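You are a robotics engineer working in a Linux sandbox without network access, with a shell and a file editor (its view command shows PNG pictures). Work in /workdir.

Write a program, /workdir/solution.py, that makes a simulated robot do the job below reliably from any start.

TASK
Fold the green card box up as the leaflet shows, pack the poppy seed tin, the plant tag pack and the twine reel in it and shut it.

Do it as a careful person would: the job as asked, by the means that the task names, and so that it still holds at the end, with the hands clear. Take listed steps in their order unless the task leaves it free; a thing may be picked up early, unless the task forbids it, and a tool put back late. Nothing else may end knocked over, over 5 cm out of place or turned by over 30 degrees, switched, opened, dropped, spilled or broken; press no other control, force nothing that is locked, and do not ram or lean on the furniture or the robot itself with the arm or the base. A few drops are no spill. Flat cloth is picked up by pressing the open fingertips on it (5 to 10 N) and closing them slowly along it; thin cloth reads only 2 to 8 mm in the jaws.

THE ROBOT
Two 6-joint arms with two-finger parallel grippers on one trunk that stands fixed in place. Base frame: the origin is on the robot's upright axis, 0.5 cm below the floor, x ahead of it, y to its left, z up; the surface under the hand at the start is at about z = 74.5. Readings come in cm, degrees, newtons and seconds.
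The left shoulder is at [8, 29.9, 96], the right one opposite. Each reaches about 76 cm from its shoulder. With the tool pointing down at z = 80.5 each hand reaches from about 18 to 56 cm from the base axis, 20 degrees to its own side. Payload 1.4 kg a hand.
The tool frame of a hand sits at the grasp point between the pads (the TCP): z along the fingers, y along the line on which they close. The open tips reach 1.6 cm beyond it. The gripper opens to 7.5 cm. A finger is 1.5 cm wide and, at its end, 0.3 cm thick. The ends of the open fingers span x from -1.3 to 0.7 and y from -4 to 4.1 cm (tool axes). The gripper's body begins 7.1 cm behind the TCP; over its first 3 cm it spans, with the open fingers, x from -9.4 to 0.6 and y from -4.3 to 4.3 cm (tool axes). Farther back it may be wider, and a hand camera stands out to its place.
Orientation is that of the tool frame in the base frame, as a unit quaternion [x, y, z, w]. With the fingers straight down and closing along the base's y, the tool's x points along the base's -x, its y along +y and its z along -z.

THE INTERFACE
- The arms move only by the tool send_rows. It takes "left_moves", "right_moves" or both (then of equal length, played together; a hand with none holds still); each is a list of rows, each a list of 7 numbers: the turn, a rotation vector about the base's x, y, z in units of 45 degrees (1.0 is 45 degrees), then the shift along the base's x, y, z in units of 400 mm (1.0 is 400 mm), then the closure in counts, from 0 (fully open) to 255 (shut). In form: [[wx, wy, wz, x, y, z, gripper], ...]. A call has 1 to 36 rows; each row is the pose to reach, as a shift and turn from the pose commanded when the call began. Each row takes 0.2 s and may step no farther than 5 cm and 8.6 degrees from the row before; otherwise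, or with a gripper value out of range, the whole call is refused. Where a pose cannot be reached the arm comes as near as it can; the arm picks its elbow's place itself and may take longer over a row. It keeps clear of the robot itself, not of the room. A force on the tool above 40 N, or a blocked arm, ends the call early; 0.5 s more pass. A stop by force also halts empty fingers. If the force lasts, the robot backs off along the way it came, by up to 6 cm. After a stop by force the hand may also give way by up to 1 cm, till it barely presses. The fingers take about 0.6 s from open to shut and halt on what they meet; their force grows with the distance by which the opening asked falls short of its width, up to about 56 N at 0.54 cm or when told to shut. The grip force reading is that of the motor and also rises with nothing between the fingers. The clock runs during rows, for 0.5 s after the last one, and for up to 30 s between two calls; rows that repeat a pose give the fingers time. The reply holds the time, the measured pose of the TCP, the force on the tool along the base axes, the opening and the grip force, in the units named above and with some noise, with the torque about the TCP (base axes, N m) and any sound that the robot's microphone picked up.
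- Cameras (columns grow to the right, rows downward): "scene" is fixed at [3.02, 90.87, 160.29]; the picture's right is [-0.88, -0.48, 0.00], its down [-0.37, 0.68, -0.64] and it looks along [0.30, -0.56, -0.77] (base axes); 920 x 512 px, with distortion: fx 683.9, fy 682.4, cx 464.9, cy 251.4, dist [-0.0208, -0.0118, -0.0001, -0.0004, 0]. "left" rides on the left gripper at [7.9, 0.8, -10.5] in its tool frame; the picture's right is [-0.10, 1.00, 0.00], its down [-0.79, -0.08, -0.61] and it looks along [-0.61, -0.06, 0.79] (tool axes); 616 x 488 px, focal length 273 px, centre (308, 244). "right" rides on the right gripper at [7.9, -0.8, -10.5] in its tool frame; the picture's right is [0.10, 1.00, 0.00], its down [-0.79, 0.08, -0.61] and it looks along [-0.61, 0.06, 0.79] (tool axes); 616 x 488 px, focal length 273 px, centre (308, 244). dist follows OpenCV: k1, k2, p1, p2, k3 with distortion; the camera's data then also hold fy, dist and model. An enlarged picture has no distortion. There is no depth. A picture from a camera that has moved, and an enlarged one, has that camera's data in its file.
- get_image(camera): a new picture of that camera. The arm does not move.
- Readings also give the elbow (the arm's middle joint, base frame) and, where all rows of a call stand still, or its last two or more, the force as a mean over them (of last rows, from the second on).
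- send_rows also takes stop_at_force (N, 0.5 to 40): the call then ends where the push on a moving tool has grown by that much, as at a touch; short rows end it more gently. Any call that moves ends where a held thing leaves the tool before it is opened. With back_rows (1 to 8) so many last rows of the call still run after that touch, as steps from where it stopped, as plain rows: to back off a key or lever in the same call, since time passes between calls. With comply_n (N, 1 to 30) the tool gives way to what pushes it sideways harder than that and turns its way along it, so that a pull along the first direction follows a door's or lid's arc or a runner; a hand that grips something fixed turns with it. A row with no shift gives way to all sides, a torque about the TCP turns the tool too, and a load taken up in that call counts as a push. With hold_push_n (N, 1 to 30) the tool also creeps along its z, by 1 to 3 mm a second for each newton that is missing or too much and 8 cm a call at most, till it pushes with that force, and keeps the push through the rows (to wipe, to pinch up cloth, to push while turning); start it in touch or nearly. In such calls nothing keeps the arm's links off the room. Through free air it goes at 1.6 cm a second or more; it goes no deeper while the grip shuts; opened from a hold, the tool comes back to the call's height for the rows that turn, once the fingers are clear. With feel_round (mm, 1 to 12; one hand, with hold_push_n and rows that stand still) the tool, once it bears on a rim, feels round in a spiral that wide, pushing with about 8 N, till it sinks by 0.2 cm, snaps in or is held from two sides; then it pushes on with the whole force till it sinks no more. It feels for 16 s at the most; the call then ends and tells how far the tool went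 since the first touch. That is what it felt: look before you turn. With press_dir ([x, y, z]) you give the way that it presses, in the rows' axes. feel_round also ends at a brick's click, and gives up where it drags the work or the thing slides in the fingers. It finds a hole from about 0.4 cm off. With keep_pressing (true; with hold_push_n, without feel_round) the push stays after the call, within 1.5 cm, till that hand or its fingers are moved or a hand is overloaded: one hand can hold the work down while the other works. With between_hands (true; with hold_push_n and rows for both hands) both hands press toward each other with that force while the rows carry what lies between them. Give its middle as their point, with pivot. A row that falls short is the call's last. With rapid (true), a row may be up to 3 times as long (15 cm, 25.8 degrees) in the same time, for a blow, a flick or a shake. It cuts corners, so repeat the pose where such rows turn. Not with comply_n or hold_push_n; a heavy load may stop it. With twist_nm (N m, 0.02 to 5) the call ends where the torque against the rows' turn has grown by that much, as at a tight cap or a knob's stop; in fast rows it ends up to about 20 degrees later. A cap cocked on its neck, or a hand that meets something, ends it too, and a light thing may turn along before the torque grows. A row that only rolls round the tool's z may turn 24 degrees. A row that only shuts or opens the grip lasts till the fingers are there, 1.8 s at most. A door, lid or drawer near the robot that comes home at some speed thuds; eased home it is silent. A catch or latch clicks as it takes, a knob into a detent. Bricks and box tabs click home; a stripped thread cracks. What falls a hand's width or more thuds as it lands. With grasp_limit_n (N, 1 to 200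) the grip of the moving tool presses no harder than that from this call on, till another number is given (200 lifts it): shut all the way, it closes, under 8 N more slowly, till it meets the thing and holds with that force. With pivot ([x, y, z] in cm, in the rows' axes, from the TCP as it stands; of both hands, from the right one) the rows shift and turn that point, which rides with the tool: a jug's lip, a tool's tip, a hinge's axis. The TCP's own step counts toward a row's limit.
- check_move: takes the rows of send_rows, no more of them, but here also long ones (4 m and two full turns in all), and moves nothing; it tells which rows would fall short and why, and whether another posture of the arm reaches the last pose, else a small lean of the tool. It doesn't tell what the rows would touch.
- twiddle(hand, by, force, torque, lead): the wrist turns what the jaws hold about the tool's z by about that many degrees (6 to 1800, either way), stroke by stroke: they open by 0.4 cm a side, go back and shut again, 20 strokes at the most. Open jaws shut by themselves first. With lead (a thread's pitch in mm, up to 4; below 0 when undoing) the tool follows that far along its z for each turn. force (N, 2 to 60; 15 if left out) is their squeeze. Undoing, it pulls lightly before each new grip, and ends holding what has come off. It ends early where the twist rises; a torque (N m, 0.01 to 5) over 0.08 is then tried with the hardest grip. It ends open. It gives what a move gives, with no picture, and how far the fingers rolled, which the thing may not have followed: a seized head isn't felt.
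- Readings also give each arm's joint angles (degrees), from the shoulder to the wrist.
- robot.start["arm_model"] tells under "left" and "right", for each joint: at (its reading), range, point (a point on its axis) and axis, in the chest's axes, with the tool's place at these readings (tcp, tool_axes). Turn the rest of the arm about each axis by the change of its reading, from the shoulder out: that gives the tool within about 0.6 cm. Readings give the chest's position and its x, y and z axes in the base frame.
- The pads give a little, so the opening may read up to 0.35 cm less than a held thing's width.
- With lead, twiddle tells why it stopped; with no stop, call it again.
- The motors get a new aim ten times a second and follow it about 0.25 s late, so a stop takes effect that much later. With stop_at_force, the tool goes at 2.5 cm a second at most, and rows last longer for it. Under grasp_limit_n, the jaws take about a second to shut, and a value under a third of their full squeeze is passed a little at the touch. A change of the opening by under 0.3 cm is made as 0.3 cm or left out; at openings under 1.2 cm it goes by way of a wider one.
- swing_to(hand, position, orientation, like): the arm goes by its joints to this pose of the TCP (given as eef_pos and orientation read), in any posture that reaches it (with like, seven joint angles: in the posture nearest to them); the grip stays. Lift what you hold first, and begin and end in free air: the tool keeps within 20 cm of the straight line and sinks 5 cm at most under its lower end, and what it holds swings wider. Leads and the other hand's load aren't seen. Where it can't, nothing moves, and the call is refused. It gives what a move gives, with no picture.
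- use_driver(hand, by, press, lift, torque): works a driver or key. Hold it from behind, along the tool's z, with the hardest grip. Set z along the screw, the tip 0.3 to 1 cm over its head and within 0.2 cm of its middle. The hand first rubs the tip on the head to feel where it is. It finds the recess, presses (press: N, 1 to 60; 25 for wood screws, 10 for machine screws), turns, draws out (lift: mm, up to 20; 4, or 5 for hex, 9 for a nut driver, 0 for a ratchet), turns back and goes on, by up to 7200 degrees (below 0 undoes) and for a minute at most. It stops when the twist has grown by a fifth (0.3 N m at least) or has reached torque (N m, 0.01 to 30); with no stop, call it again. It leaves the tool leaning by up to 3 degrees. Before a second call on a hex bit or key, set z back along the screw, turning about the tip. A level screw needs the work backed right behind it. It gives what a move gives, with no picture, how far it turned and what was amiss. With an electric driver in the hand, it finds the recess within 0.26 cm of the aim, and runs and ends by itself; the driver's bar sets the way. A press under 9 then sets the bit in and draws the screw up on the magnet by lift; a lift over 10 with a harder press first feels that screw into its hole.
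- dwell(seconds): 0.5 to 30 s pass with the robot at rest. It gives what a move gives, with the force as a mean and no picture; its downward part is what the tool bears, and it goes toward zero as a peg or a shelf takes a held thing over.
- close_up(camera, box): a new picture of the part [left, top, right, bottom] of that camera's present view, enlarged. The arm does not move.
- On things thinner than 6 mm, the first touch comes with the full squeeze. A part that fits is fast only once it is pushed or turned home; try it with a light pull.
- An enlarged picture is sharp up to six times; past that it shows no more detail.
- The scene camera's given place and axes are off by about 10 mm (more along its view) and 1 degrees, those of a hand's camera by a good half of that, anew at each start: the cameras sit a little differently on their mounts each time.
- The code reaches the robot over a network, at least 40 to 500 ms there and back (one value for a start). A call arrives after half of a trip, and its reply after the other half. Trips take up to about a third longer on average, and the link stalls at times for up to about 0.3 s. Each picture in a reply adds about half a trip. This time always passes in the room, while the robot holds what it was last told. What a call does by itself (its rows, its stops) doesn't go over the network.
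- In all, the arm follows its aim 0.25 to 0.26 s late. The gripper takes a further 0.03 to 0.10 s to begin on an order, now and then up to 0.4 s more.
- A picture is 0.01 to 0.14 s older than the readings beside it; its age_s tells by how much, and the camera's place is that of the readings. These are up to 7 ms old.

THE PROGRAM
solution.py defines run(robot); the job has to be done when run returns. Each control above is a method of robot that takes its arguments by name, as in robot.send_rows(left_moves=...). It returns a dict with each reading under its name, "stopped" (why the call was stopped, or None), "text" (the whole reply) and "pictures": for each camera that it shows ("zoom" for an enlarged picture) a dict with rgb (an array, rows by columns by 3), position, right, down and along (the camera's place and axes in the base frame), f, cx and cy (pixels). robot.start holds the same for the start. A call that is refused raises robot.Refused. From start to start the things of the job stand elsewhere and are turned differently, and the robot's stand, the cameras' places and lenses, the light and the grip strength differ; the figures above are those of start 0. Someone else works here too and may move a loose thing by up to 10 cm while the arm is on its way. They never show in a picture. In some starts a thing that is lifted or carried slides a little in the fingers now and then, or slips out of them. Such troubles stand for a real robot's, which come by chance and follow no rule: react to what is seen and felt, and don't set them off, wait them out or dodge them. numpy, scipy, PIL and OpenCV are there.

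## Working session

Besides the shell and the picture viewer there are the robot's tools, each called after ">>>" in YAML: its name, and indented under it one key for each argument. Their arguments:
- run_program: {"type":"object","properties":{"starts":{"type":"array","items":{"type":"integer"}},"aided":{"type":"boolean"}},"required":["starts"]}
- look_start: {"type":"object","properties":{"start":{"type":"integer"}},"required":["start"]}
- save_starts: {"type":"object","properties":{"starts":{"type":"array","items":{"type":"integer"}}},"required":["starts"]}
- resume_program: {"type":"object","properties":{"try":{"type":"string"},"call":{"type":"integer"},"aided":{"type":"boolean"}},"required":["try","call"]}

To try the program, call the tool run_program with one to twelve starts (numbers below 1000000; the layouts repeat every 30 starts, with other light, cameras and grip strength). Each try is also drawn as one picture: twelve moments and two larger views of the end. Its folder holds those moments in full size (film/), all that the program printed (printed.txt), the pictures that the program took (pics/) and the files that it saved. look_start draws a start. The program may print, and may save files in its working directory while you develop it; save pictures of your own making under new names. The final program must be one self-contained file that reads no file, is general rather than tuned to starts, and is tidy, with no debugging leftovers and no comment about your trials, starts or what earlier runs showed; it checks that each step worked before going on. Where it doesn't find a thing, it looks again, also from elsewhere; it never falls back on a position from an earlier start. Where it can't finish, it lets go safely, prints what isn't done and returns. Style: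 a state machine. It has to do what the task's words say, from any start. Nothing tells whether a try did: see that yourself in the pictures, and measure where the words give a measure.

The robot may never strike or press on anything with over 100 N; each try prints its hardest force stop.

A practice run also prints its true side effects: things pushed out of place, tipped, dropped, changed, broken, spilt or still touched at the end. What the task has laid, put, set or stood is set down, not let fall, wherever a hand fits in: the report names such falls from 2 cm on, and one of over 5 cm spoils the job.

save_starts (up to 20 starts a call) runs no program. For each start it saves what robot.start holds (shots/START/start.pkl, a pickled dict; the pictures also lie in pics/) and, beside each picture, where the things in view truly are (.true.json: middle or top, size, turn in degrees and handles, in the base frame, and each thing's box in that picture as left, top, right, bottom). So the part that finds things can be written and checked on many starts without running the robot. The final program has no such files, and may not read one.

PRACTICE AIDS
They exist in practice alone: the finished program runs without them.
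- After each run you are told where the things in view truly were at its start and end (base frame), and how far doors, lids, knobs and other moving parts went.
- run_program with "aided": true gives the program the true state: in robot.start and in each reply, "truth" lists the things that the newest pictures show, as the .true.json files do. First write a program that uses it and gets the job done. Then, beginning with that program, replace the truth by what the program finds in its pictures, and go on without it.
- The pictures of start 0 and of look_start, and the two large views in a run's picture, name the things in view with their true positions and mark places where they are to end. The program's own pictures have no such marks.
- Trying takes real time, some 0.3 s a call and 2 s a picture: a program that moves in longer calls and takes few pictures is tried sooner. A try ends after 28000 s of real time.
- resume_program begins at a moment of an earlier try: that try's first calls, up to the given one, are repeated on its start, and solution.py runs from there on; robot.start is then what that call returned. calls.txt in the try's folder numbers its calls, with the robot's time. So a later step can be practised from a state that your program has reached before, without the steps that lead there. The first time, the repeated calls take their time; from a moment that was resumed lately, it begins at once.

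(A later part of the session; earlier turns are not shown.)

```bash
cd /workdir && cat dev/job.py dev/aid.py dev/cal.py dev/flat.py
```

```text
STEPS = ['place', 'cal', 'right_side', 'left_side', 'left_fear', 'right_fear', 'front_up', 'front_roll', 'front_lock', 'end', 'left_bear', 'right_bear', 'back_up', 'wing_r', 'wing_l', 'tuck', 'done', 'goods', 'close', 'fin']
class Job(Dev):
    def drag(s, arm, goal, u=0.0, lean=10):
        s.hold(arm, u, 0, (180, lean, 90), 4)
        p = arm.target()[0]; d = np.r_[goal - s.box.p[:2], 0]
        s.box = Box(s.box.R, s.box.p + d, s.box.angles)
        arm.move(dict(p=p + d, force=-4 * Z + 3 * d / np.linalg.norm(d)), step=1.0, rest=1); s.note('drag', arm)
        s.let_go(arm); s.look(arm, None)
    def place(s):
        if not DRY: GOAL[1] = min(s.box.p[1], max(t['centre'][1] for t in s.bot.truth if t['name'] in ('plant tag pack', 'poppy seed tin', 'twine reel')) + 23)
        s.stand_by(s.bot.left); s.stand_by(s.bot.right)
        for i in range(2):
            if np.linalg.norm(s.box.p[:2] - GOAL) > 1: s.drag(s.bot.left, GOAL)
    def cal(s):
        if DRY: s.stand_by(s.bot.left); return
        t = s.true_box(); s.box = calibrate(s); s.shift = s.box.R @ t[0].T, s.box.p - t[1]
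    def swap(s, holder, *args):
        worker = s.other(holder)
        s.stand_by(holder); s.let_go(worker); s.stand_by(worker); s.hold(holder, *args)
    def other(s, arm): return s.bot.left if arm is s.bot.right else s.bot.right
    def left_side(s):
        s.swap(s.bot.right, 1.5, 2.5, (170, 32, 96), 24, (0, 5)); s.fold_side(s.bot.left)
    def right_side(s):
        s.hold(s.bot.left, 1.5, 3, (160, 26, 97), 24, (0, -5)); s.fold_side(s.bot.right)
    def left_fear(s):
        s.fold_ear(s.bot.left, True)
    def right_fear(s):
        s.swap(s.bot.left, 2.0, 4.0, (168, 24, 82), 27, (-7, 0)); s.fold_ear(s.bot.right, True)
    def front_up(s):
        s.stand_by(s.bot.right); s.let_go(s.bot.left); s.tilt_front(s.bot.left)
    def front_roll(s):
        s.hold(s.bot.left, 4.5, 8.3, (173, 7, 263), 22, (-3, 0), 7.5); s.roll_front(s.bot.right)
    def front_lock(s):
        s.lock_front(s.bot.right); s.let_go(s.bot.left); s.stand_by(s.bot.right)
    def end(s):
        s.update(); s.park(s.bot.right); s.slide(s.bot.left, (38, s.box.p[1]), 0)
    def left_bear(s):
        s.stand_by(s.bot.left); s.hold(s.bot.right, -2.5, 4, (180, 28, 90), 10); s.fold_back_ear(s.bot.left)
    def right_bear(s):
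        s.swap(s.bot.left, -2.5, 4, (180, 28, 90), 10); s.fold_back_ear(s.bot.right)
    def back_up(s):
        s.park(s.bot.right); s.let_go(s.bot.left); s.tilt_back(s.bot.left)
    def wing_r(s):
        s.slide(s.bot.left, (36, 20.7), -42); s.fold_flap(s.bot.left, 'wing-', (19.8, -11.2), 1, 163)
    def wing_l(s):
        s.slide(s.bot.left, (34, 20.8), 27); s.fold_flap(s.bot.left, 'wing+', (19.8, 11.2), -1, 160, 0, -27)
    def tuck(s):
        s.slide(s.bot.left, (35, 21.5), 92); s.fold_flap(s.bot.left, 'tuck', (25.5, 5.5), -1, 130, 23)
    def done(s):
        s.slide(s.bot.left, (37.5, 16.5), 0); s.park(s.bot.left)
    def goods(s):
        for name, slot in (('twine reel', (2.2, 4.8)), ('poppy seed tin', (2.2, -4.0)), ('plant tag pack', (-2.3, 0.6))):
            t = [t for t in s.bot.truth if t['name'] == name]
            t = t[0] if t else dict(centre=[{'t': 57, 'po': 41, 'pl': 49}[name[:1 + (name[0] == 'p')]], -2, 0], size=[3.5 if 'tag' in name else 5] * 2, yaw=-90, foot_top_z=[s.box.p[2] + .25, 0])
            foot = np.r_[t['centre'][:2], t['foot_top_z'][0]] + (0 if DRY else s.shift[1])
            s.pack(s.bot.right, foot, min(t['size'][:2]), t['yaw'] + 90 if 'tag' in name else None, slot)
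        s.look(s.bot.right, None)
    def close(s):
        s.shut(s.bot.left)
GOAL = np.array([40.5, 18.0])
NAMES = {'left side': 'side+', 'right side': 'side-', 'left front ear': 'fear+', 'right front ear': 'fear-', 'left back ear': 'bear+', 'right back ear': 'bear-', 'front wall': 'front', 'wall top': 'top', 'inner wall': 'inner', 'back wall': 'back', 'lid': 'lid', 'left lid wing': 'wing+', 'right lid wing': 'wing-', 'lid flap': 'tuck', 'tuck': 'tuck'}
LOG = []; SEEN = {}
import builtins
def print(*a):
    if not DRY:
        with open('notes.txt', 'a') as f: builtins.print(*a, file=f)
    if a and a[0] in ('FAIL', 'END', 'IN', 'OUT'): builtins.print(*a)
class DevBot(Bot):
    n = 0; truth = []; tag = ''
    def call(s, name, **args):
        r = Bot.call(s, name, **args); s.n += 1
        if r.get('truth'): s.truth = r['truth']
        LOG.append((s.n, name, s.tag, {k: v for k, v in r.items() if k != 'pictures'}, {c: {a: b for a, b in p.items() if a != 'rgb'} for c, p in (r.get('pictures') or {}).items()},
                    {a.name: dict(q=a.q(), aim=a.aim, off=a.off, mount=a.mount, gap=a.gap) for a in (s.left, s.right)}))
        extra = [l for l in r.get('text', '').split('\n') if l and not l.startswith(('time_s', 'left', 'right', 'chest'))]
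        if extra and name in ('send_rows', 'dwell'): print('TEXT', s.n, str(extra).replace('; the commanded pose is now the measured one', '').replace('the held thing left the tool', 'left'))
        return r
    def angles(s):
        return {NAMES.get(t['name'][15:], t['name']): t['now'] for t in s.truth if 'now' in t}
class Dev(Moves):
    shift = None; want = {}
    def true_box(s):
        if not any(t['name'] == 'green card box' for t in s.bot.truth): return None
        return truth_box(s.bot.truth)
    def note(s, tag, arm, pic=0):
        p = s.box.R.T @ (arm.tip()[0] - s.box.p); e = s.box.R.T @ (arm.tip()[0] - arm.target()[0]); r = s.bot.last
        b = [t for t in s.bot.truth if t['name'] == 'green card box']
        now = {k: round(v) for k, v in s.bot.angles().items()}
        if b: now['box'] = (*b[0]['centre'][:2], b[0]['yaw'], b[0]['tilt'])
        ch = ['%s %s' % kv for kv in now.items() if SEEN.get(kv[0], 0) != kv[1]]; SEEN.update(now)
        print(s.bot.n, tag, arm.name[0], p.round(1), 'e', e.round(1), 'F', np.round(r[arm.name + '_ft_force']).astype(int), 'g', r[arm.name + '_opening'], *ch)
        if pic: s.bot.picture(arm.name)
    def expect(s, angles):
        s.box.angles.update(angles); s.want = angles
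    def look(s, arm, panel):
        s.note('look', arm); s.update(); want, s.want = s.want, {}
        if any(abs(s.box.angles[k] - v) > min(22, .6 * v + 1) for k, v in want.items()): raise Stopped(str(want))
    def update(s):
        t = s.true_box()
        if t and not DRY:
            if s.shift is None: s.shift = np.eye(3), np.zeros(3)
            s.box = Box(s.shift[0] @ t[0], np.r_[(t[1] + s.shift[1])[:2], s.box.p[2]], s.box.angles)
            s.box.angles.update({k: v for k, v in s.bot.angles().items() if k in PANELS})
    def save(s, name):
        st = dict(name=name, n=s.bot.n, box=(s.box.R, s.box.p, s.box.angles), shift=s.shift, extra={k: v for k, v in vars(s).items() if k not in ('bot', 'box', 'shift')},
                  arms={a.name: {k: v for k, v in vars(a).items() if k != 'bot'} for a in (s.bot.left, s.bot.right)}, truth=s.bot.truth, last={k: v for k, v in s.bot.last.items() if k != 'pictures'})
        SAVES[name] = pickle.dumps(st); s.bot.tag = name; print('==', name, s.bot.n, 't', s.bot.last.get('time_s'))
    def load(s, st):
        s.box = Box(*st['box']); s.shift = st['shift']; s.bot.n = st['n']; s.bot.truth = st['truth']; vars(s).update(st['extra'])
        for a in (s.bot.left, s.bot.right): vars(a).update(st['arms'][a.name])
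SAVES = {}; DRY = False
def run(robot):
    np.set_printoptions(suppress=True, linewidth=200)
    s = Job(); first = 0
    if RESUME:
        st = pickle.loads(bytes.fromhex(RESUME)); robot.start = {**st['last'], **robot.start}
        s.bot = DevBot(robot); s.load(st); first = STEPS.index(st['name'])
    else:
        s.bot = DevBot(robot); s.bot.truth = robot.start['truth']; s.box = Box(*s.true_box())
    try:
        for name in STEPS[first:]:
            s.save(name)
            if name == UNTIL: break
            getattr(s, name)()
    except (Unreachable, Stopped) as e:
        if DRY: raise
        print('FAIL', s.bot.tag, repr(e))
    finally:
        if not DRY: pickle.dump(LOG, open('log.pkl', 'wb')); pickle.dump(SAVES, open('saves.pkl', 'wb'))
def calibrate(s):
    """Joint offsets and camera mounts of both arms, and the pose of the flat blank."""
    views = {}
    for arm in (s.bot.left, s.bot.right):
        views[arm] = []
        for (u, v, z), posture in (((4, 8, 9), (180, 40, 90)), ((-3, 2, 8), (130, 15, 150)), ((4, -2, 9), (215, 12, 215)), ((0, 12, 8), (180, 0, 90))):
            way, = s.within_reach(arm, lambda e: [dict(p=s.box.at(u, v * arm.side, z), R=s.T(arm, *posture, e), gap=7.5)])
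            arm.move(*s.travel(arm, way, 8), rest=1)
            pic = s.bot.picture(arm.name)
            Rc, pc = arm.camera()
            fit = fit_flat(pic, s.box.R.T @ Rc, s.box.R.T @ (pc - s.box.p))
            if fit:
                views[arm].append((arm.q(), fit[0], fit[1], pic))
        s.stand_by(arm)
    tips = {arm: find_tips([v[3] for v in views[arm]])[:, :2] for arm in views}

    def misfit(x):
        Rb, pb, out = rot(Z, x[24]), x[25:28], []
        for arm, y in zip(views, (x[:12], x[12:24])):
            out += [y[:6] / 1.2, y[6:9] / 0.5, y[9:] / 0.6]
            for q, R, p, _ in views[arm]:
                Rc, pc = arm.camera(q, y[:6], y[6:])
                out += [np.degrees(logr(Rb @ R @ Rc.T)) / 0.3, (pb + Rb @ (p + R[:, 2] * 14) - pc - Rc[:, 2] * 14) / 0.15]
            d = (TIP_MARKS - CAM_P[arm.name] - y[9:]) @ (rotv(np.radians(y[6:9])) @ CAM_R[arm.name])
            out.append((d[:, :2] / d[:, 2:] * 272.7 + [308, 244] - tips[arm]).ravel() / 0.5)
        return np.concatenate(out)
    fit = least_squares(misfit, np.r_[np.zeros(24), azimuth(s.box.R[:, 0]), s.box.p])
    for arm, y in zip(views, (fit.x[:12], fit.x[12:24])):
        arm.off, arm.mount = y[:6], y[6:]
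    print('cal chi2', round(2 * fit.cost), len(fit.fun), 'box err', (fit.x[25:28] - s.box.p).round(2), round(fit.x[24] - azimuth(s.box.R[:, 0]), 2), fit.x[:24].round(1))
    return Box(rot(Z, fit.x[24]), fit.x[25:28])


def flat_samples(step=0.4):
    P = []; N = []
    for n, (_, _, _, poly) in PANELS.items():
        poly = np.array(poly)
        for a, b in zip(poly, np.roll(poly, -1, 0)):
            L = np.linalg.norm(b - a)
            if L < 0.7: continue
            t = (b - a) / L; k = max(1, int(L / step))
            for s in (np.arange(k) + .5) / k:
                P.append(a + (b - a) * s); N.append([t[1], -t[0]])
    P = np.array(P); N = np.array(N); ok = np.ones(len(P), bool)
    for n, (_, _, _, poly) in PANELS.items():
        ok &= ~inside(poly, P + 0.6 * N) & ~inside(poly, P + 0.1 * N)
    return P[ok], N[ok]
FP, FN = flat_samples()
def proj(pic, Rc, pc, P):
    d = (P - pc) @ Rc
    return d[:, :2] / np.maximum(d[:, 2:], 1e-3) * pic['f'] + [pic['cx'] - .5, pic['cy'] - .5], d
def fit_flat(pic, Rc, pc, draw=None):
    """camera pose in the box frame"""
    im = pic['rgb'].astype('f4'); g = (im[..., 1] - im[..., 0]) / (im[..., 1] + im[..., 0] + 20)
    red = im[..., 0]; H, W = red.shape; lum = im.max(2)
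    for rng in (40, 30, 20, 12, 8, 5, 3, 3, 3):
        N3 = np.c_[FN, 0 * FN[:, 0]]
        vis = ((pc[:2] - FP) * FN).sum(1) > 0
        P = np.c_[FP, np.where(vis, -HALF, HALF)]
        x, d = proj(pic, Rc, pc, P)
        T3 = np.c_[-FN[:, 1], FN[:, 0], 0 * FN[:, 0]]
        t = proj(pic, Rc, pc, P + .01 * T3)[0] - x; t /= np.linalg.norm(t, axis=1)[:, None] + 1e-9
        n = np.c_[t[:, 1], -t[:, 0]]; n *= np.sign(((proj(pic, Rc, pc, P + .01 * N3)[0] - x) * n).sum(1))[:, None]
        s = np.arange(-rng - 4, rng + 4.01, .5)
        xy = x[:, None] + n[:, None] * s[None, :, None]
        smp = lambda a: cv2.remap(a, xy[..., 0].astype('f4'), xy[..., 1].astype('f4'), cv2.INTER_LINEAR, borderMode=cv2.BORDER_REPLICATE)
        r = smp(red); gg = smp(g)
        gr = ndimage.gaussian_filter1d(r, 1.2, axis=1, order=1)
        sc = gr * (np.roll(gg, 8, 1) > .1) * (np.roll(gg, -6, 1) < .04); sc[:, :8] = 0; sc[:, -8:] = 0
        k = np.argmax(sc * (1 - .5 * np.abs(s) / (rng + 4)), 1); i = np.arange(len(k)); k = np.clip(k, 1, len(s) - 2)
        a, b, c = gr[i, k - 1], gr[i, k], gr[i, k + 1]
        e = s[k] + .5 * np.clip((a - c) / (2 * (a - 2 * b + c) - 1e-9), -1, 1)
        ok = (sc[i, k] > 4) & (d[:, 2] > 3) & (x[:, 0] > 3) & (x[:, 0] < W - 4) & (x[:, 1] > 3) & (x[:, 1] < H - 4)
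        if ok.sum() < 20: return None
        d, n, e, x = d[ok], n[ok], e[ok], x[ok]
        G = np.c_[n, -(n * d[:, :2]).sum(1) / d[:, 2]] * pic['f'] / d[:, 2:]
        J = np.c_[np.cross(G, d), -G]
        dx = np.zeros(6)
        for it in range(6):
            res = e - J @ dx; w = 1 / (1 + (res / (rng / 5 if it else rng)) ** 2) ** 2
            A = (J.T * w) @ J + np.diag([100] * 3 + [.3] * 3); dx = np.linalg.solve(A, (J.T * w) @ e)
        pc = pc + Rc @ dx[3:]; Rc = Rc @ rotv(dx[:3])
    res = e - J @ dx; good = np.abs(res) < 1
    if draw:
        o = pic['rgb'][..., ::-1].copy()
        for p, gd in zip(x, good): cv2.circle(o, tuple(np.round(p).astype(int)), 1, (0, 0, 255) if gd else (255, 0, 0), -1)
        cv2.imwrite(draw, o)
    return Rc, pc, good.sum(), np.sqrt(np.mean(res[good] ** 2)), np.linalg.inv(A) * .3 ** 2
def truth_box(truth):
    T = {t['name']: t for t in truth}
    ref = {'left side': (0, 9.66), 'right side': (0, -9.66), 'front wall': (-6.66, 0), 'back wall': (6.66, 0)}
    A = [(0, 0)]; B = [T['green card box']['centre']]
    for k, v in ref.items():
        if 'green card box ' + k in T: A.append(v); B.append(T['green card box ' + k]['pivot'])
    A = np.array(A, float); B = np.array(B); a = A - A.mean(0); b = B[:, :2] - B[:, :2].mean(0)
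    yaw = math.atan2((a[:, 0] * b[:, 1] - a[:, 1] * b[:, 0]).sum(), (a * b).sum()) if len(A) > 2 else math.radians(T['green card box']['yaw'] + 90)
    R = Rz(yaw)
    z = (B[:, 2].mean() + np.mean(T['green card box']['foot_top_z'])) / 2
    return R, np.r_[B[:, :2].mean(0) - R[:2, :2] @ A.mean(0), z]
```

```bash
cd /workdir && cat dev/dry.py dev/t1.py last.py mont.py dev/top.py; ls runs | tail -8
```

```text
"""dry.py x y heading [from step]: reach and clearances with a perfect robot"""
import sys,pickle,json,io,contextlib,numpy as np
from scipy.spatial import cKDTree
exec(open('solution.py').read())
print=builtins.print; DRY=True; RESUME=''; UNTIL='fin'
S=pickle.load(open('shots/18/start.pkl','rb'))
gx,gy,gh=map(float,sys.argv[1:4]); GOAL=np.array([gx,gy]); ZT=74.5
def ball(c,r,n=40):
    k=np.arange(n)+.5; z=1-2*k/n; a=k*2.4; return np.array(c)+r*np.c_[np.sqrt(1-z*z)*np.cos(a),np.sqrt(1-z*z)*np.sin(a),z]
def caps(a,b,r,n=30):
    a,b=np.array(a,float),np.array(b,float); return np.vstack([ball(a+(b-a)*t,r,n) for t in np.linspace(0,1,2+int(np.linalg.norm(b-a)/2))])
BODY=np.vstack([np.array([(x,y,z) for x in np.linspace(-9.4,.6,9) for y in np.linspace(-4.3,4.3,8) for z in (-7.1,-8.6,-10.1)]),caps((-4.4,0,-12),(-4.4,0,-18),3.2)])-TIP
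CAM=np.vstack([ball((8.6,0,-11.4),2.2),caps((-1.4,0,-13),(8,0,-12),.7,8)])-TIP
SPH=np.load('dev/spheres.npy')[:15]; SPTS=[np.vstack([ball(x[1:4],x[4],70) for x in SPH if x[0]==k]) for k in range(4)]
SPTS=[P[np.min([np.linalg.norm(P-x[1:4],axis=1)-x[4] for x in SPH if x[0]==k],0)>-.01] for k,P in enumerate(SPTS)]
def links(h,q):
    p,T,P,A=fk(h,q,True); out=[SPTS[3]@T.T+p]
    for k,(a,b) in enumerate(((1,2),(2,3),(3,4))):
        x=P[b]-P[a]; x/=np.linalg.norm(x); out.append(SPTS[k]@np.array([x,A[1],np.cross(x,A[1])])+P[b])
    return np.vstack(out)
def hand(a,q,gap):
    p,T=a.tip(q); _,_,P,_=fk(a.name,q,True); F=FINGER[::3]
    return dict(finger=np.vstack([(F+[0,gap/2,0])*[1,f,1] for f in (1,-1)])@T.T+p,body=BODY@T.T+p,cam=CAM@T.T+p,arm=links(a.name,q))
GRID={}
for n,(_,_,_,poly) in PANELS.items():
    poly=np.array(poly); g=np.array([(u,v) for u in np.arange(poly[:,0].min()+.01,poly[:,0].max(),.5) for v in np.arange(poly[:,1].min()+.01,poly[:,1].max(),.5)])
    e=np.vstack([a+(b-a)*np.linspace(0,1,2+int(np.linalg.norm(b-a)/.4))[:,None] for a,b in zip(poly,np.roll(poly,-1,0))])
    g=np.vstack([g[inside(poly,g)],e]); GRID[n]=np.c_[g,0*g[:,0]]
RES={}; JOB=[None]
def put(k,v):
    d=RES.setdefault(JOB[0].bot.tag,{}); d[k]=min(d.get(k,99),v)
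def ghost(a,q,gap,force):
    p,T,P,A=fk(a.name,q,True); return hand(a,q+np.degrees((A*np.cross(p+T@TIP-P,force)).sum(1)/100/STIFF),gap)
def planned(bot,a,row,w):
    s=JOB[0]; o=bot.left if a is bot.right else bot.right; box=w.get('box',s.box)
    H={a:hand(a,row[0],row[1]),o:hand(o,o.aim,o.gap)}
    for k1,P1 in H[bot.left].items():
        t=cKDTree(P1)
        for k2,P2 in H[bot.right].items():
            d=t.query(P2,distance_upper_bound=4)[0].min()
            if d<3: put('L'+k1+'/R'+k2,d)
    G=ghost(a,*row); t=cKDTree(np.vstack(list(G.values())))
    for k,O in (('ghost/real',H[o]),('ghost/ghost',ghost(o,o.aim,o.gap,o.force))):
        d=t.query(np.vstack(list(O.values())),distance_upper_bound=4)[0].min()
        if d<3: put(k,d)
    H[a]['g']=t.data
    if row[0][2]>155: put('-q3',-row[0][2])
    put('ik'+a.name[0],a.margin(*a.tip(row[0])))
    for n,g in GRID.items():
        R,p=box.frame(n); t=cKDTree(g@R.T+p)
        for h in H:
            for k,P in H[h].items():
                if k=='g': continue
                d=t.query(P,distance_upper_bound=3)[0].min()
                if d<(.55 if k=='finger' else 1.5) and not (k=='finger' and n=='base'): put(h.name[0]+'.'+k+'/'+n,d)
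    for k,P in H[a].items():
        if k not in ('finger','g') and P[:,2].min()-ZT<4: put(a.name[0]+'.'+k+'/table',P[:,2].min()-ZT)
        d=np.maximum(P[:,0]-14,np.maximum(P[:,2]-91,80-P[:,2])).min()
        if d<3.5: put(a.name[0]+'.'+k+'/plate',d)
        Q=P[(P[:,1]<box.p[1]-18.5)&(P[:,1]>box.p[1]-29)]
        if len(Q) and k!='g' and Q[:,2].min()<ZT+4.5: put(a.name[0]+'.'+k+'/goods',Q[:,2].min()-ZT-2.4)
        Q=P[(P[:,1]>box.p[1]+14)&(P[:,2]<ZT+25)]
        if len(Q): put('-far',-(Q[:,0]-.5*(Q[:,2]-ZT)-box.p[0]).max())
Bot.planned=planned
import os
REC={}
if os.environ.get('REC'):
    def planned(bot,a,row,w):
        s=JOB[0]; box=w.get('box',s.box); d=REC.setdefault(bot.tag,dict(left=[],right=[],box=[],pose=None)); d['pose']=(s.box.R,s.box.p)
        if 'box' not in w: return
        d[a.name].append(np.vstack(list(hand(a,row[0],row[1]).values())+list(ghost(a,*row).values())))
        d['box'].append(np.vstack([g@box.frame(n)[0].T+box.frame(n)[1] for n,g in GRID.items() if n!='base' and abs(box.frame(n)[0][2,2]-1)+abs(box.frame(n)[1][2]-box.p[2])>.02]+[np.zeros((1,3))]))
    Bot.planned=planned; Moves.hold=lambda s,*a,**k: None; Moves.let_go=lambda s,*a,**k: None
class Fake:
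    def __init__(s): s.start=dict(S,truth=[]); s.st=dict(S,text=''); s.cmd={h:(np.array(S[h+'_eef_pos']),Rot.from_quat(S[h+'_orientation']).as_matrix()) for h in SIDE}; s.t=0
    def send_rows(s,**k):
        for h in SIDE:
            rows=k.get(h+'_moves')
            if not rows: continue
            assert len(rows)<=36
            p0,R0=s.cmd[h]; p,R=p0,R0
            for r in rows:
                p1=p0+40*np.array(r[3:6]); R1=rotv(np.array(r[:3])*np.pi/4)@R0
                assert np.linalg.norm(p1-p)<5 and np.degrees(np.linalg.norm(logr(R1@R.T)))<8.6
                p,R=p1,R1
            s.cmd[h]=(p,R); q,m=ik(h,p,R); s.st[h+'_joint angles']=np.insert(q,2,0); s.st[h+'_opening']=7.5*(1-r[6]/255)
            n=len(rows)
        s.t+=n*.2+.8; return dict(s.st)
    def dwell(s,seconds): s.t+=seconds; return dict(s.st)
    def get_image(s,camera): return dict(pictures={camera:S['pictures'][camera]})
    def close_up(s,camera,box): return dict(pictures={'zoom':S['pictures'][camera]})
def tb(s): JOB[0]=s; return rot(Z,gh),np.array([gx+2,gy+2,ZT+.15])
Dev.true_box=tb
f=Fake()
try:
    with contextlib.redirect_stdout(io.StringIO()): run(f)
except Unreachable as e: print('FAIL',JOB[0].bot.tag,e)
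show=False
for k,d in RES.items():
    show=show or len(sys.argv)<5 or k==sys.argv[4]
    if show: print(k,' '.join('%s %.1f'%kv for kv in d.items()))
print('time',round(f.t))

if os.environ.get('REC'):
    thin=lambda L: np.unique(np.round(np.vstack(L)*2)/2,axis=0) if L else np.zeros((1,3))
    pickle.dump({k:dict(pose=d['pose'],**{n:thin(d[n]) for n in ('left','right','box')}) for k,d in REC.items()},open('/tmp/rec_%s.pkl'%os.environ['REC'],'wb'))
import pickle,glob,sys,time
for n in 'base kin model flat see arm'.split(): exec(open('dev/%s.py'%n).read())
np.set_printoptions(suppress=True,linewidth=200,precision=2)
for r in ('064_start0','064_start9','064_start15','064_start26'):
    L=pickle.load(open('runs/%s/log.pkl'%r,'rb')); F=sorted(glob.glob('runs/%s/pics/*.png'%r)); G=[l for l in L if l[1]=='get_image']; D=[]
    sv=pickle.loads(pickle.load(open('runs/%s/saves.pkl'%r,'rb'))['cal']); box=Box(*sv['box'])
    for l,f in list(zip(G,[f for f in F if '/000_' not in f]))[:8]:
        h=list(l[4])[0]; pic=dict(l[4][h],rgb=cv2.imread(f)[...,::-1].copy()); p,T=fk(h,l[5][h]['q']); Rc,pc=T@CAM_R[h],p+T@CAM_P[h]
        a=fit_flat(pic,box.R.T@Rc,box.R.T@(pc-box.p)); t=time.time()
        b,(v,),good,n=fit_box([View(pic,Rc,pc)],box,(.001,)*4,None,(3,2),(40,30,20,12,8,5,3,3,3))
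        Ra=box.R@a[0]; pa=box.p+box.R@a[1]
        D.append(np.r_[np.degrees(logr(v.R@Ra.T)),v.p+14*v.R[:,2]-pa-14*Ra[:,2],a[2],good.sum(),n.sum(),time.time()-t])
    print(r,np.mean(D,0),np.std(D,0))
import sys,glob
from mont import *
d=sys.argv[1] if '/' in sys.argv[1] else sorted(glob.glob('runs/'+sys.argv[1]+'*'))[-1]
f=sorted(glob.glob(d+'/pics/*.png'))
sel=eval('f['+sys.argv[2]+']') if ':' in sys.argv[2] else [f[int(i)] for i in sys.argv[2].split(',')]
montage(sel,int(sys.argv[3]) if len(sys.argv)>3 else 3,'m.png',float(sys.argv[4]) if len(sys.argv)>4 else 1,[x.split('/')[-1][:-4] for x in sel])
import sys, cv2, numpy as np
def montage(files, cols, out, scale=1.0, labels=None):
    ims=[cv2.imread(f) if isinstance(f,str) else f for f in files]
    h=max(i.shape[0] for i in ims); w=max(i.shape[1] for i in ims)
    rows=(len(ims)+cols-1)//cols
    M=np.zeros((rows*h,cols*w,3),np.uint8)
    for k,i in enumerate(ims):
        i=i.copy()
        if labels: cv2.putText(i,str(labels[k]),(5,25),0,0.8,(0,0,255),2)
        M[k//cols*h:k//cols*h+i.shape[0],k%cols*w:k%cols*w+i.shape[1]]=i
    if scale!=1: M=cv2.resize(M,None,fx=scale,fy=scale,interpolation=cv2.INTER_AREA)
    cv2.imwrite(out,M)
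import sys,pickle,json,numpy as np,cv2
sys.path.insert(0,'.')
from mont import montage
ims=[]
for st in map(int,sys.argv[1].split(',')):
    S=pickle.load(open(f'shots/{st}/start.pkl','rb')); T={t['name']:t for t in json.load(open(f'shots/{st}/pics/000_scene.true.json'))['things']}
    z=T['green card box']['centre'][2]; k=3
    X,Y=np.meshgrid(np.arange(95,0,-1/k),np.arange(70,-45,-1/k),indexing='ij'); P=np.stack([X,Y,0*X+z],-1)
    out=np.zeros(X.shape+(3,),np.uint8)
    for cam in ('scene',):
        p=S['pictures'][cam]; R=np.array([p['right'],p['down'],p['along']]).T; d=(P-p['position'])@R
        x=d[...,0]/d[...,2]; y=d[...,1]/d[...,2]; r2=x*x+y*y; D=p.get('dist',[0]*5); f=1+D[0]*r2+D[1]*r2*r2
        out=cv2.remap(p['rgb'][...,::-1].copy(),(x*f*p['f']+p['cx']).astype('f4'),(y*f*p.get('fy',p['f'])+p['cy']).astype('f4'),cv2.INTER_LINEAR)
    for x in (20,40,60): cv2.line(out,(0,(95-x)*k),(12,(95-x)*k),(0,0,255),2); cv2.line(out,(70*k-4,(95-x)*k),(70*k+4,(95-x)*k),(0,0,255),1)
    cv2.putText(out,str(st),(5,22),0,.7,(0,0,255),2); ims.append(out)
montage(ims,5,'m.png')
062_start21
063_start21
064_start0
064_start15
064_start26
064_start8
064_start9
065_start15
```

```bash
cd /workdir && ls runs/064_start15 runs/064_start15/film runs/065_start15; cat runs/064_start15/notes.txt | cut -c1-220 | head -150
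```

```text
runs/064_start15:
calls.txt
film
film.png
log.pkl
notes.txt
pics
printed.txt
saves.pkl
solution.py

runs/064_start15/film:
00_0s.png
01_26s.png
02_65s.png
03_88s.png
04_112s.png
05_158s.png
06_202s.png
07_287s.png
08_362s.png
09_459s.png
10_642s.png
11_684s.png

runs/065_start15:
calls.txt
film
film.png
log.pkl
notes.txt
pics
printed.txt
saves.pkl
solution.py
== place 0 t 0.0
4 drag l [-0.5 -0.   0.2] e [-0.5 -0.  -0.1] F [5 0 3] g 0.0 box (41.6, 15.6, -97.0, 0)
5 look l [ 0.2 -0.   2.3] e [ 0.2 -0.   0. ] F [ 0  1 -2] g 0.0 box (41.5, 15.6, -97.0, 0)
7 drag l [-0.3 -0.2  0.3] e [-0.3 -0.2 -0. ] F [4 0 2] g 0.0 box (40.7, 14.7, -96.0, 0)
8 look l [ 0.  -0.1  2.2] e [ 0.  -0.1 -0.1] F [ 0 -1 -1] g 0.0 box (40.7, 14.6, -96.0, 0)
== cal 8 t 19.6
cal chi2 48 80 box err [-0.07  0.6   0.02] 0.97 [-1.1 -0.  -0.2  1.5  0.3 -0.5 -0.6 -0.1  0.3 -0.7  0.2  1.1  1.4 -0.2  0.3 -1.   1.9  2.6  0.6 -0.5  0.2 -0.1 -0.   0.2]
== right_side 26 t 50.7
31 bite r [  0.  -11.8   0.6] e [0.  0.3 0.2] F [ -5 -14   2] g 4.03
38 prise r [  0.1 -11.3   2.5] e [ 0.1 -0.1 -0.7] F [ -3 -17   0] g 4.07 side- 23
40 look r [  0.1 -12.9   3. ] e [ 0.1  0.3 -0.2] F [ 3  2 -2] g 3.94 side- 7 box (40.7, 14.7, -96.0, 0)
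44 bite r [ -0.  -11.7   0.6] e [-0.   0.4  0.3] F [ -4 -14   2] g 4.03 box (40.7, 14.6, -96.0, 0)
48 prise r [ -0.  -11.1   2.6] e [-0.   0.1 -0.6] F [ -4 -14   1] g 4.03 side- 33 box (40.7, 14.7, -96.0, 0)
50 look r [  0.4 -12.7   3. ] e [ 0.4  0.5 -0.2] F [3 2 0] g 3.94 side- 14
57 first r [ -0.1 -11.1   3.2] e [-0.1  0.5  0.2] F [ 0 -5 -2] g 0.0 side- 66
69 look r [ -0.2 -11.6   2. ] e [-0.2 -0.1 -0.5] F [ 3  1 -2] g 0.0 side- 81 bear- -1 fear- -1 box (40.7, 14.6, -96.0, 0)
== left_side 69 t 119.0
77 bite l [-0.1 11.9  0.6] e [-0.1 -0.3  0.2] F [ 4 12  2] g 4.03
81 prise l [-0.2 11.2  3.1] e [-0.2 -0.  -0.1] F [ 2 13  1] g 4.03 side+ 33
83 look l [-0.  13.1  3.1] e [-0.  -0.1 -0.1] F [-4 -1  1] g 3.94 side+ 14
88 first l [-0.  11.6  2.7] e [-0.   0.  -0.3] F [3 7 0] g 0.0 side+ 58
100 look l [ 0.1 11.5  2.5] e [ 0.1 -0.   0. ] F [-3 -2  0] g 0.0 side+ 81 bear+ -1 fear+ -1 box (40.7, 14.7, -96.0, 0)
== left_fear 100 t 172.8
108 look l [-8.3  5.3  2.4] e [-0.   0.1 -0.2] F [-2 -1  1] g 2.99 fear+ 76
== right_fear 108 t 187.5
120 look r [-8.3 -5.5  2.3] e [-0.1 -0.3 -0.3] F [ 3  3 -1] g 3.01 fear- 67 fear+ 73 box (40.6, 14.8, -96.0, 0)
== front_up 120 t 214.0
123 pinch l [-4.8  9.9  1.3] e [-0.6  0.  -0.2] F [-1  1  2] g 0.2 box (40.6, 14.7, -96.0, 0)
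124 tilt l [-8.3  9.8  2.5] e [-1.8 -0.1 -0.4] F [-3  1 12] g 0.2 side+ 80 fear+ 80 front 52 top 1 side- 72 inner 1 back -1 box (36.0, 15.1, -96.0, 52)
126 look l [-4.3 10.   1.2] e [-0.1  0.1 -0.3] F [-2  1  0] g 2.47 fear+ 75 front 26 back 0 box (40.4, 14.8, -95.0, 0)
== front_roll 126 t 234.5
132 clamp l [3.6 7.  0. ] e [-0.9 -0.2 -0.7] F [ 3  4 24] g 5.45 side+ 92 bear+ 4 inner 6 fear- 86 top 7 front 82 fear+ 89 side- 70 box (40.3, 14.8, -95.0, 0)
TEXT 137 ['stopped in row 13 (right hand): left']
138 roll r [-5.7 -5.3  2.3] e [-0.2  0.   0.3] F [-3 -2 11] g 2.56 fear- 90 side+ 91 bear+ 1 top 98 inner 49 front 90 side- 90 fear+ 90 box (40.4, 14.8, -95.0, 0)
139 low r [-5.9 -5.3  1.3] e [-0.4 -0.  -0.7] F [ 0  1 10] g 2.56 inner 57
140 squeeze r [-6.5 -5.3  1.3] e [-0.2  0.   0.7] F [-2 -2 13] g 0.85 side+ 88 inner 110 top 71 side- 88
141 ease r [-6.6 -5.3  1.3] e [-0.3  0.   0.7] F [ 0 -2 12] g 0.92 inner 107 top 74
142 look r [-7.  -5.4  0.6] e [-0.7 -0.1  0. ] F [-3 -4  8] g 2.99 side+ 89 inner 103 top 76 side- 89
== front_lock 142 t 265.8
TEXT 144 ['heard: click, click']
144 press r [-4.  -3.1  2.9] e [-0.2 -0.2 -0.3] F [ 1 -1 12] g 0.0 top 81 inner 98 box (40.3, 14.8, -95.0, 0)
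145 press r [-4.1 -3.2  2.7] e [-0.4 -0.3 -0.5] F [ 4 -1 22] g 0.0 top 84 inner 95 front 89
146 press r [-4.4 -3.7  1.8] e [-0.7 -0.8 -1.4] F [ 6  0 26] g 0.0 top 91 inner 88
148 look r [-3.5 -3.1  5. ] e [ 0.2 -0.2 -0.2] F [ 0  0 -1] g 0.0 top 94 side+ 90 inner 85 side- 90
== end 150 t 283.9
152 pinch l [-0.7 -9.9  1.9] e [-0.7 -0.2 -0.6] F [0 0 1] g 0.2 box (40.3, 14.7, -95.0, 0)
154 look l [ -0.3 -10.    6. ] e [-0.3 -0.3 -0.5] F [ 0  0 -1] g 2.5 box (38.4, 15.1, -91.0, 0)
== left_bear 154 t 297.6
163 ear l [3.9 6.7 1.9] e [-0.3  0.2 -0.5] F [ 5 -1 -1] g 0.0 bear+ 144 box (38.4, 15.2, -91.0, 0)
165 look l [8.5 6.9 1.9] e [-0.3 -0.  -0.5] F [-6  1  0] g 0.0 bear+ 83
== right_bear 165 t 322.6
176 ear r [ 5.1 -6.3  2.1] e [ 0.4 -0.4 -0.3] F [7 3 0] g 0.0 bear- 139 inner 86 box (38.3, 15.1, -92.0, 0)
178 look r [ 9.2 -7.   2.4] e [ 0.3 -0.1  0. ] F [-7 -4  0] g 0.0 bear- 79
== back_up 178 t 349.1
181 pinch l [1.4 9.7 1.4] e [-1.1  0.1 -1.2] F [0 0 2] g 0.2
182 near l [-5.3  9.5  4.4] e [-0.  -0.1 -0.4] F [ 2  0 -1] g 0.2 side+ 89 bear+ 82 inner 94 top 85 back 25 bear- 81 lid 4 box (31.3, 15.2, -91.0, 29)
183 tilt l [-1.   9.5  5.4] e [ 0.2 -0.1  0.9] F [-3  0 11] g 0.2 side+ 90 bear+ 89 back 78 lid 0 bear- 88 box (36.0, 14.9, -92.0, 78)
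184 tilt l [-1.   9.5  5.4] e [ 0.2 -0.1  0.9] F [-2  0 12] g 0.2 bear- 89
186 look l [2.9 9.5 7.3] e [ 0.4 -0.1  0.3] F [ 0  1 -4] g 2.5 bear+ 85 back 36 bear- 84 box (37.0, 15.5, -92.0, 0)
== wing_r 186 t 390.1
187 pinch l [-0.7 -9.8  1.8] e [-0.7 -0.1 -0.7] F [-1  2  2] g 0.22 side- 89 box (37.0, 15.6, -92.0, 0)
189 look l [ 0.  -9.9  6.1] e [ 0.  -0.2 -0.5] F [ 0  0 -3] g 2.5 side- 90 bear- 85 back 35 box (36.2, 20.1, -133.0, 0)
190 pinch l [ 16.4 -11.    7.8] e [-0.4 -0.1 -0.6] F [ 0 -4 -2] g 0.22 wing- 29 bear- 84 lid 2 back 33 box (36.6, 20.2, -133.0, 2)
191 over l [16.7 -7.3  7.5] e [-0.   0.3 -0.9] F [-4  0  2] g 0.22 wing- 143 lid 6 box (37.4, 20.1, -135.0, 6)
195 look l [14.1 -8.1 12. ] e [ 0.  -0.1 -0.3] F [ 2 -2  0] g 3.02 wing- 86 lid 0 back 32 box (35.3, 20.2, -130.0, 0)
== wing_l 195 t 438.0
196 pinch l [-0.5 -9.9  1.8] e [-0.5 -0.2 -0.7] F [0 0 2] g 0.2 box (35.5, 20.4, -130.0, 0)
198 look l [-0.2 -9.6  5.9] e [-0.2  0.1 -0.6] F [-1  0 -2] g 2.5 back 33 lid -1 box (34.2, 20.6, -65.0, 0)
199 pinch l [16.8 11.1  7.1] e [-0.5  0.2 -0.7] F [0 0 2] g 0.2 wing+ 30 lid 3 back 32 box (34.4, 20.3, -64.0, 5)
200 over l [18.6 -2.   7.1] e [-0.2 -0.2 -0.6] F [-4  4  3] g 0.2 wing+ 153 lid 7 box (34.8, 20.8, -93.0, 8)
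204 look l [14.7  8.  11.7] e [ 0.  -0.1 -0.3] F [3 0 0] g 2.99 wing+ 92 lid -1 box (34.5, 20.8, -79.0, 0)
== tuck 204 t 486.1
205 pinch l [-0.7 -9.7  1.8] e [-0.7 -0.  -0.8] F [0 0 1] g 0.2 box (34.3, 20.9, -78.0, 0)
207 look l [-0.2 -9.6  6.1] e [-0.2  0.  -0.4] F [ 0  1 -1] g 2.52 box (34.6, 20.9, 1.0, 0)
209 pinch l [21.7  6.2  9.9] e [-0.4  0.7 -0.5] F [-2  0  3] g 0.29 tuck 27 lid 3 box (34.7, 20.6, 1.0, 3)
210 over l [21.4  5.9  3.3] e [-0.5  0.4 -1.3] F [-3  2  3] g 0.27 tuck 130 box (34.7, 20.6, 0.0, 26)
214 look l [19.   5.6 13.7] e [-0.   0.1 -0.5] F [ 0  1 -2] g 3.04 tuck 76 lid 0 back 33 box (34.8, 20.2, 0.0, 0)
== done 214 t 542.8
215 pinch l [-0.2 -9.2  1.8] e [-0.2  0.5 -0.7] F [0 1 1] g 0.2 box (34.5, 20.2, 1.0, 0)
217 look l [-0.2 -9.7  5.9] e [-0.2 -0.1 -0.6] F [ 0  0 -2] g 2.5 box (37.3, 16.3, -91.0, 0)
== goods 218 t 561.4
220 grip r [  9.1 -26.    0.5] e [-0.1 -0.3 -0.3] F [1 0 2] g 4.18
221 put r [2.  4.4 0.8] e [-0.2 -0.4  0.2] F [-1 -2  6] g 4.19 box (37.5, 16.5, -88.0, 0)
225 grip r [ -7.3 -24.8   2.1] e [1.2 0.1 1.3] F [-3 -3 16] g 0.0 box (37.5, 16.6, -88.0, 0)
226 put r [ 2.2 -4.8  0.5] e [-0.  -0.8 -0.1] F [1 1 5] g 0.0
230 grip r [  0.6 -25.    0.4] e [-0.1 -0.2 -0.3] F [0 1 4] g 3.19 side- 89 bear- 82 back 29 box (37.9, 16.7, -89.0, 0)
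231 put r [-2.5  0.2  0.7] e [-0.2 -0.4  0.1] F [1 2 6] g 3.19 bear+ 84 lid -1 box (37.7, 16.7, -89.0, 0)
233 look r [-2.3  0.4  5.9] e [ 0.  -0.2 -1.7] F [ 1  0 -3] g 4.03 box (37.4, 16.6, -90.0, 0)
== close 233 t 621.9
239 up l [ 1.5  3.9 12.9] e [-1.6 -0.1 -0.8] F [ 4 -1 -1] g 7.51 lid 12 top 90 inner 89 front 90 bear- 89 bear+ 89 box (37.1, 17.2, -87.0, 0)
242 half l [-4.3  4.  11. ] e [-0.3 -0.  -0.1] F [4 0 2] g 7.51 lid 41 front 89 side+ 89 box (35.9, 17.8, -81.0, 0)
TEXT 243 ['stopped in row 9 (left hand): left']
245 corner l [-2.4  4.2 10.6] e [-0.7  0.2 -0.1] F [ 2 -1  1] g 3.29 tuck 143 lid 39 back 90 box (35.3, 17.9, -78.0, 0)
247 free r [ -7.1 -19.7   7. ] e [-0.1 -0.7 -0.5] F [ 0  1 -3] g 7.49 tuck 146 bear+ 90
249 down l [-3.5  3.9  9.2] e [-1.  -0.1 -0.1] F [ 2 -1  3] g 3.04 tuck 147 lid 52
250 down l [-3.8  4.   7.2] e [-0.7  0.  -0.6] F [ 0 -1  4] g 3.08 lid 72 bear+ 89 back 84 box (35.4, 18.0, -79.0, 0)
251 down l [-4.1  4.1  5.6] e [-0.6  0.1 -0.6] F [-1  0  4] g 3.1 tuck 146 lid 81 wing+ 91 back 86 box (35.6, 18.1, -80.0, 0)
252 open l [-4.9  3.8  6.1] e [ 0.6 -0.2 -0.2] F [0 1 1] g 5.99 tuck 94 lid 82 back 88 box (36.1, 17.9, -81.0, 0)
254 home l [-6.   4.1  4.9] e [-0.4  0.1  0.1] F [1 0 7] g 5.99 lid 90 tuck 90 back 90 bear+ 90 box (35.4, 18.2, -81.0, 0)
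255 press l [-6.1  3.9  4.9] e [-0.4 -0.1  0. ] F [ 0  1 11] g 5.99
256 press l [-6.   4.   4.9] e [-0.3 -0.  -0. ] F [ 1 -1 16] g 5.99
258 free l [-5.3  3.7  7.2] e [ 0.4 -0.3  0.3] F [1 0 0] g 5.99 lid 77 back 86
261 free l [-5.5  3.8 14. ] e [ 0.2 -0.2  0.1] F [ 1  0 -1] g 5.99 tuck 85 lid 58 box (35.0, 18.1, -81.0, 0)
262 free l [-5.5  3.8 14. ] e [ 0.2 -0.2  0.1] F [ 1  0 -1] g 5.99
== fin 262 t 683.9
```

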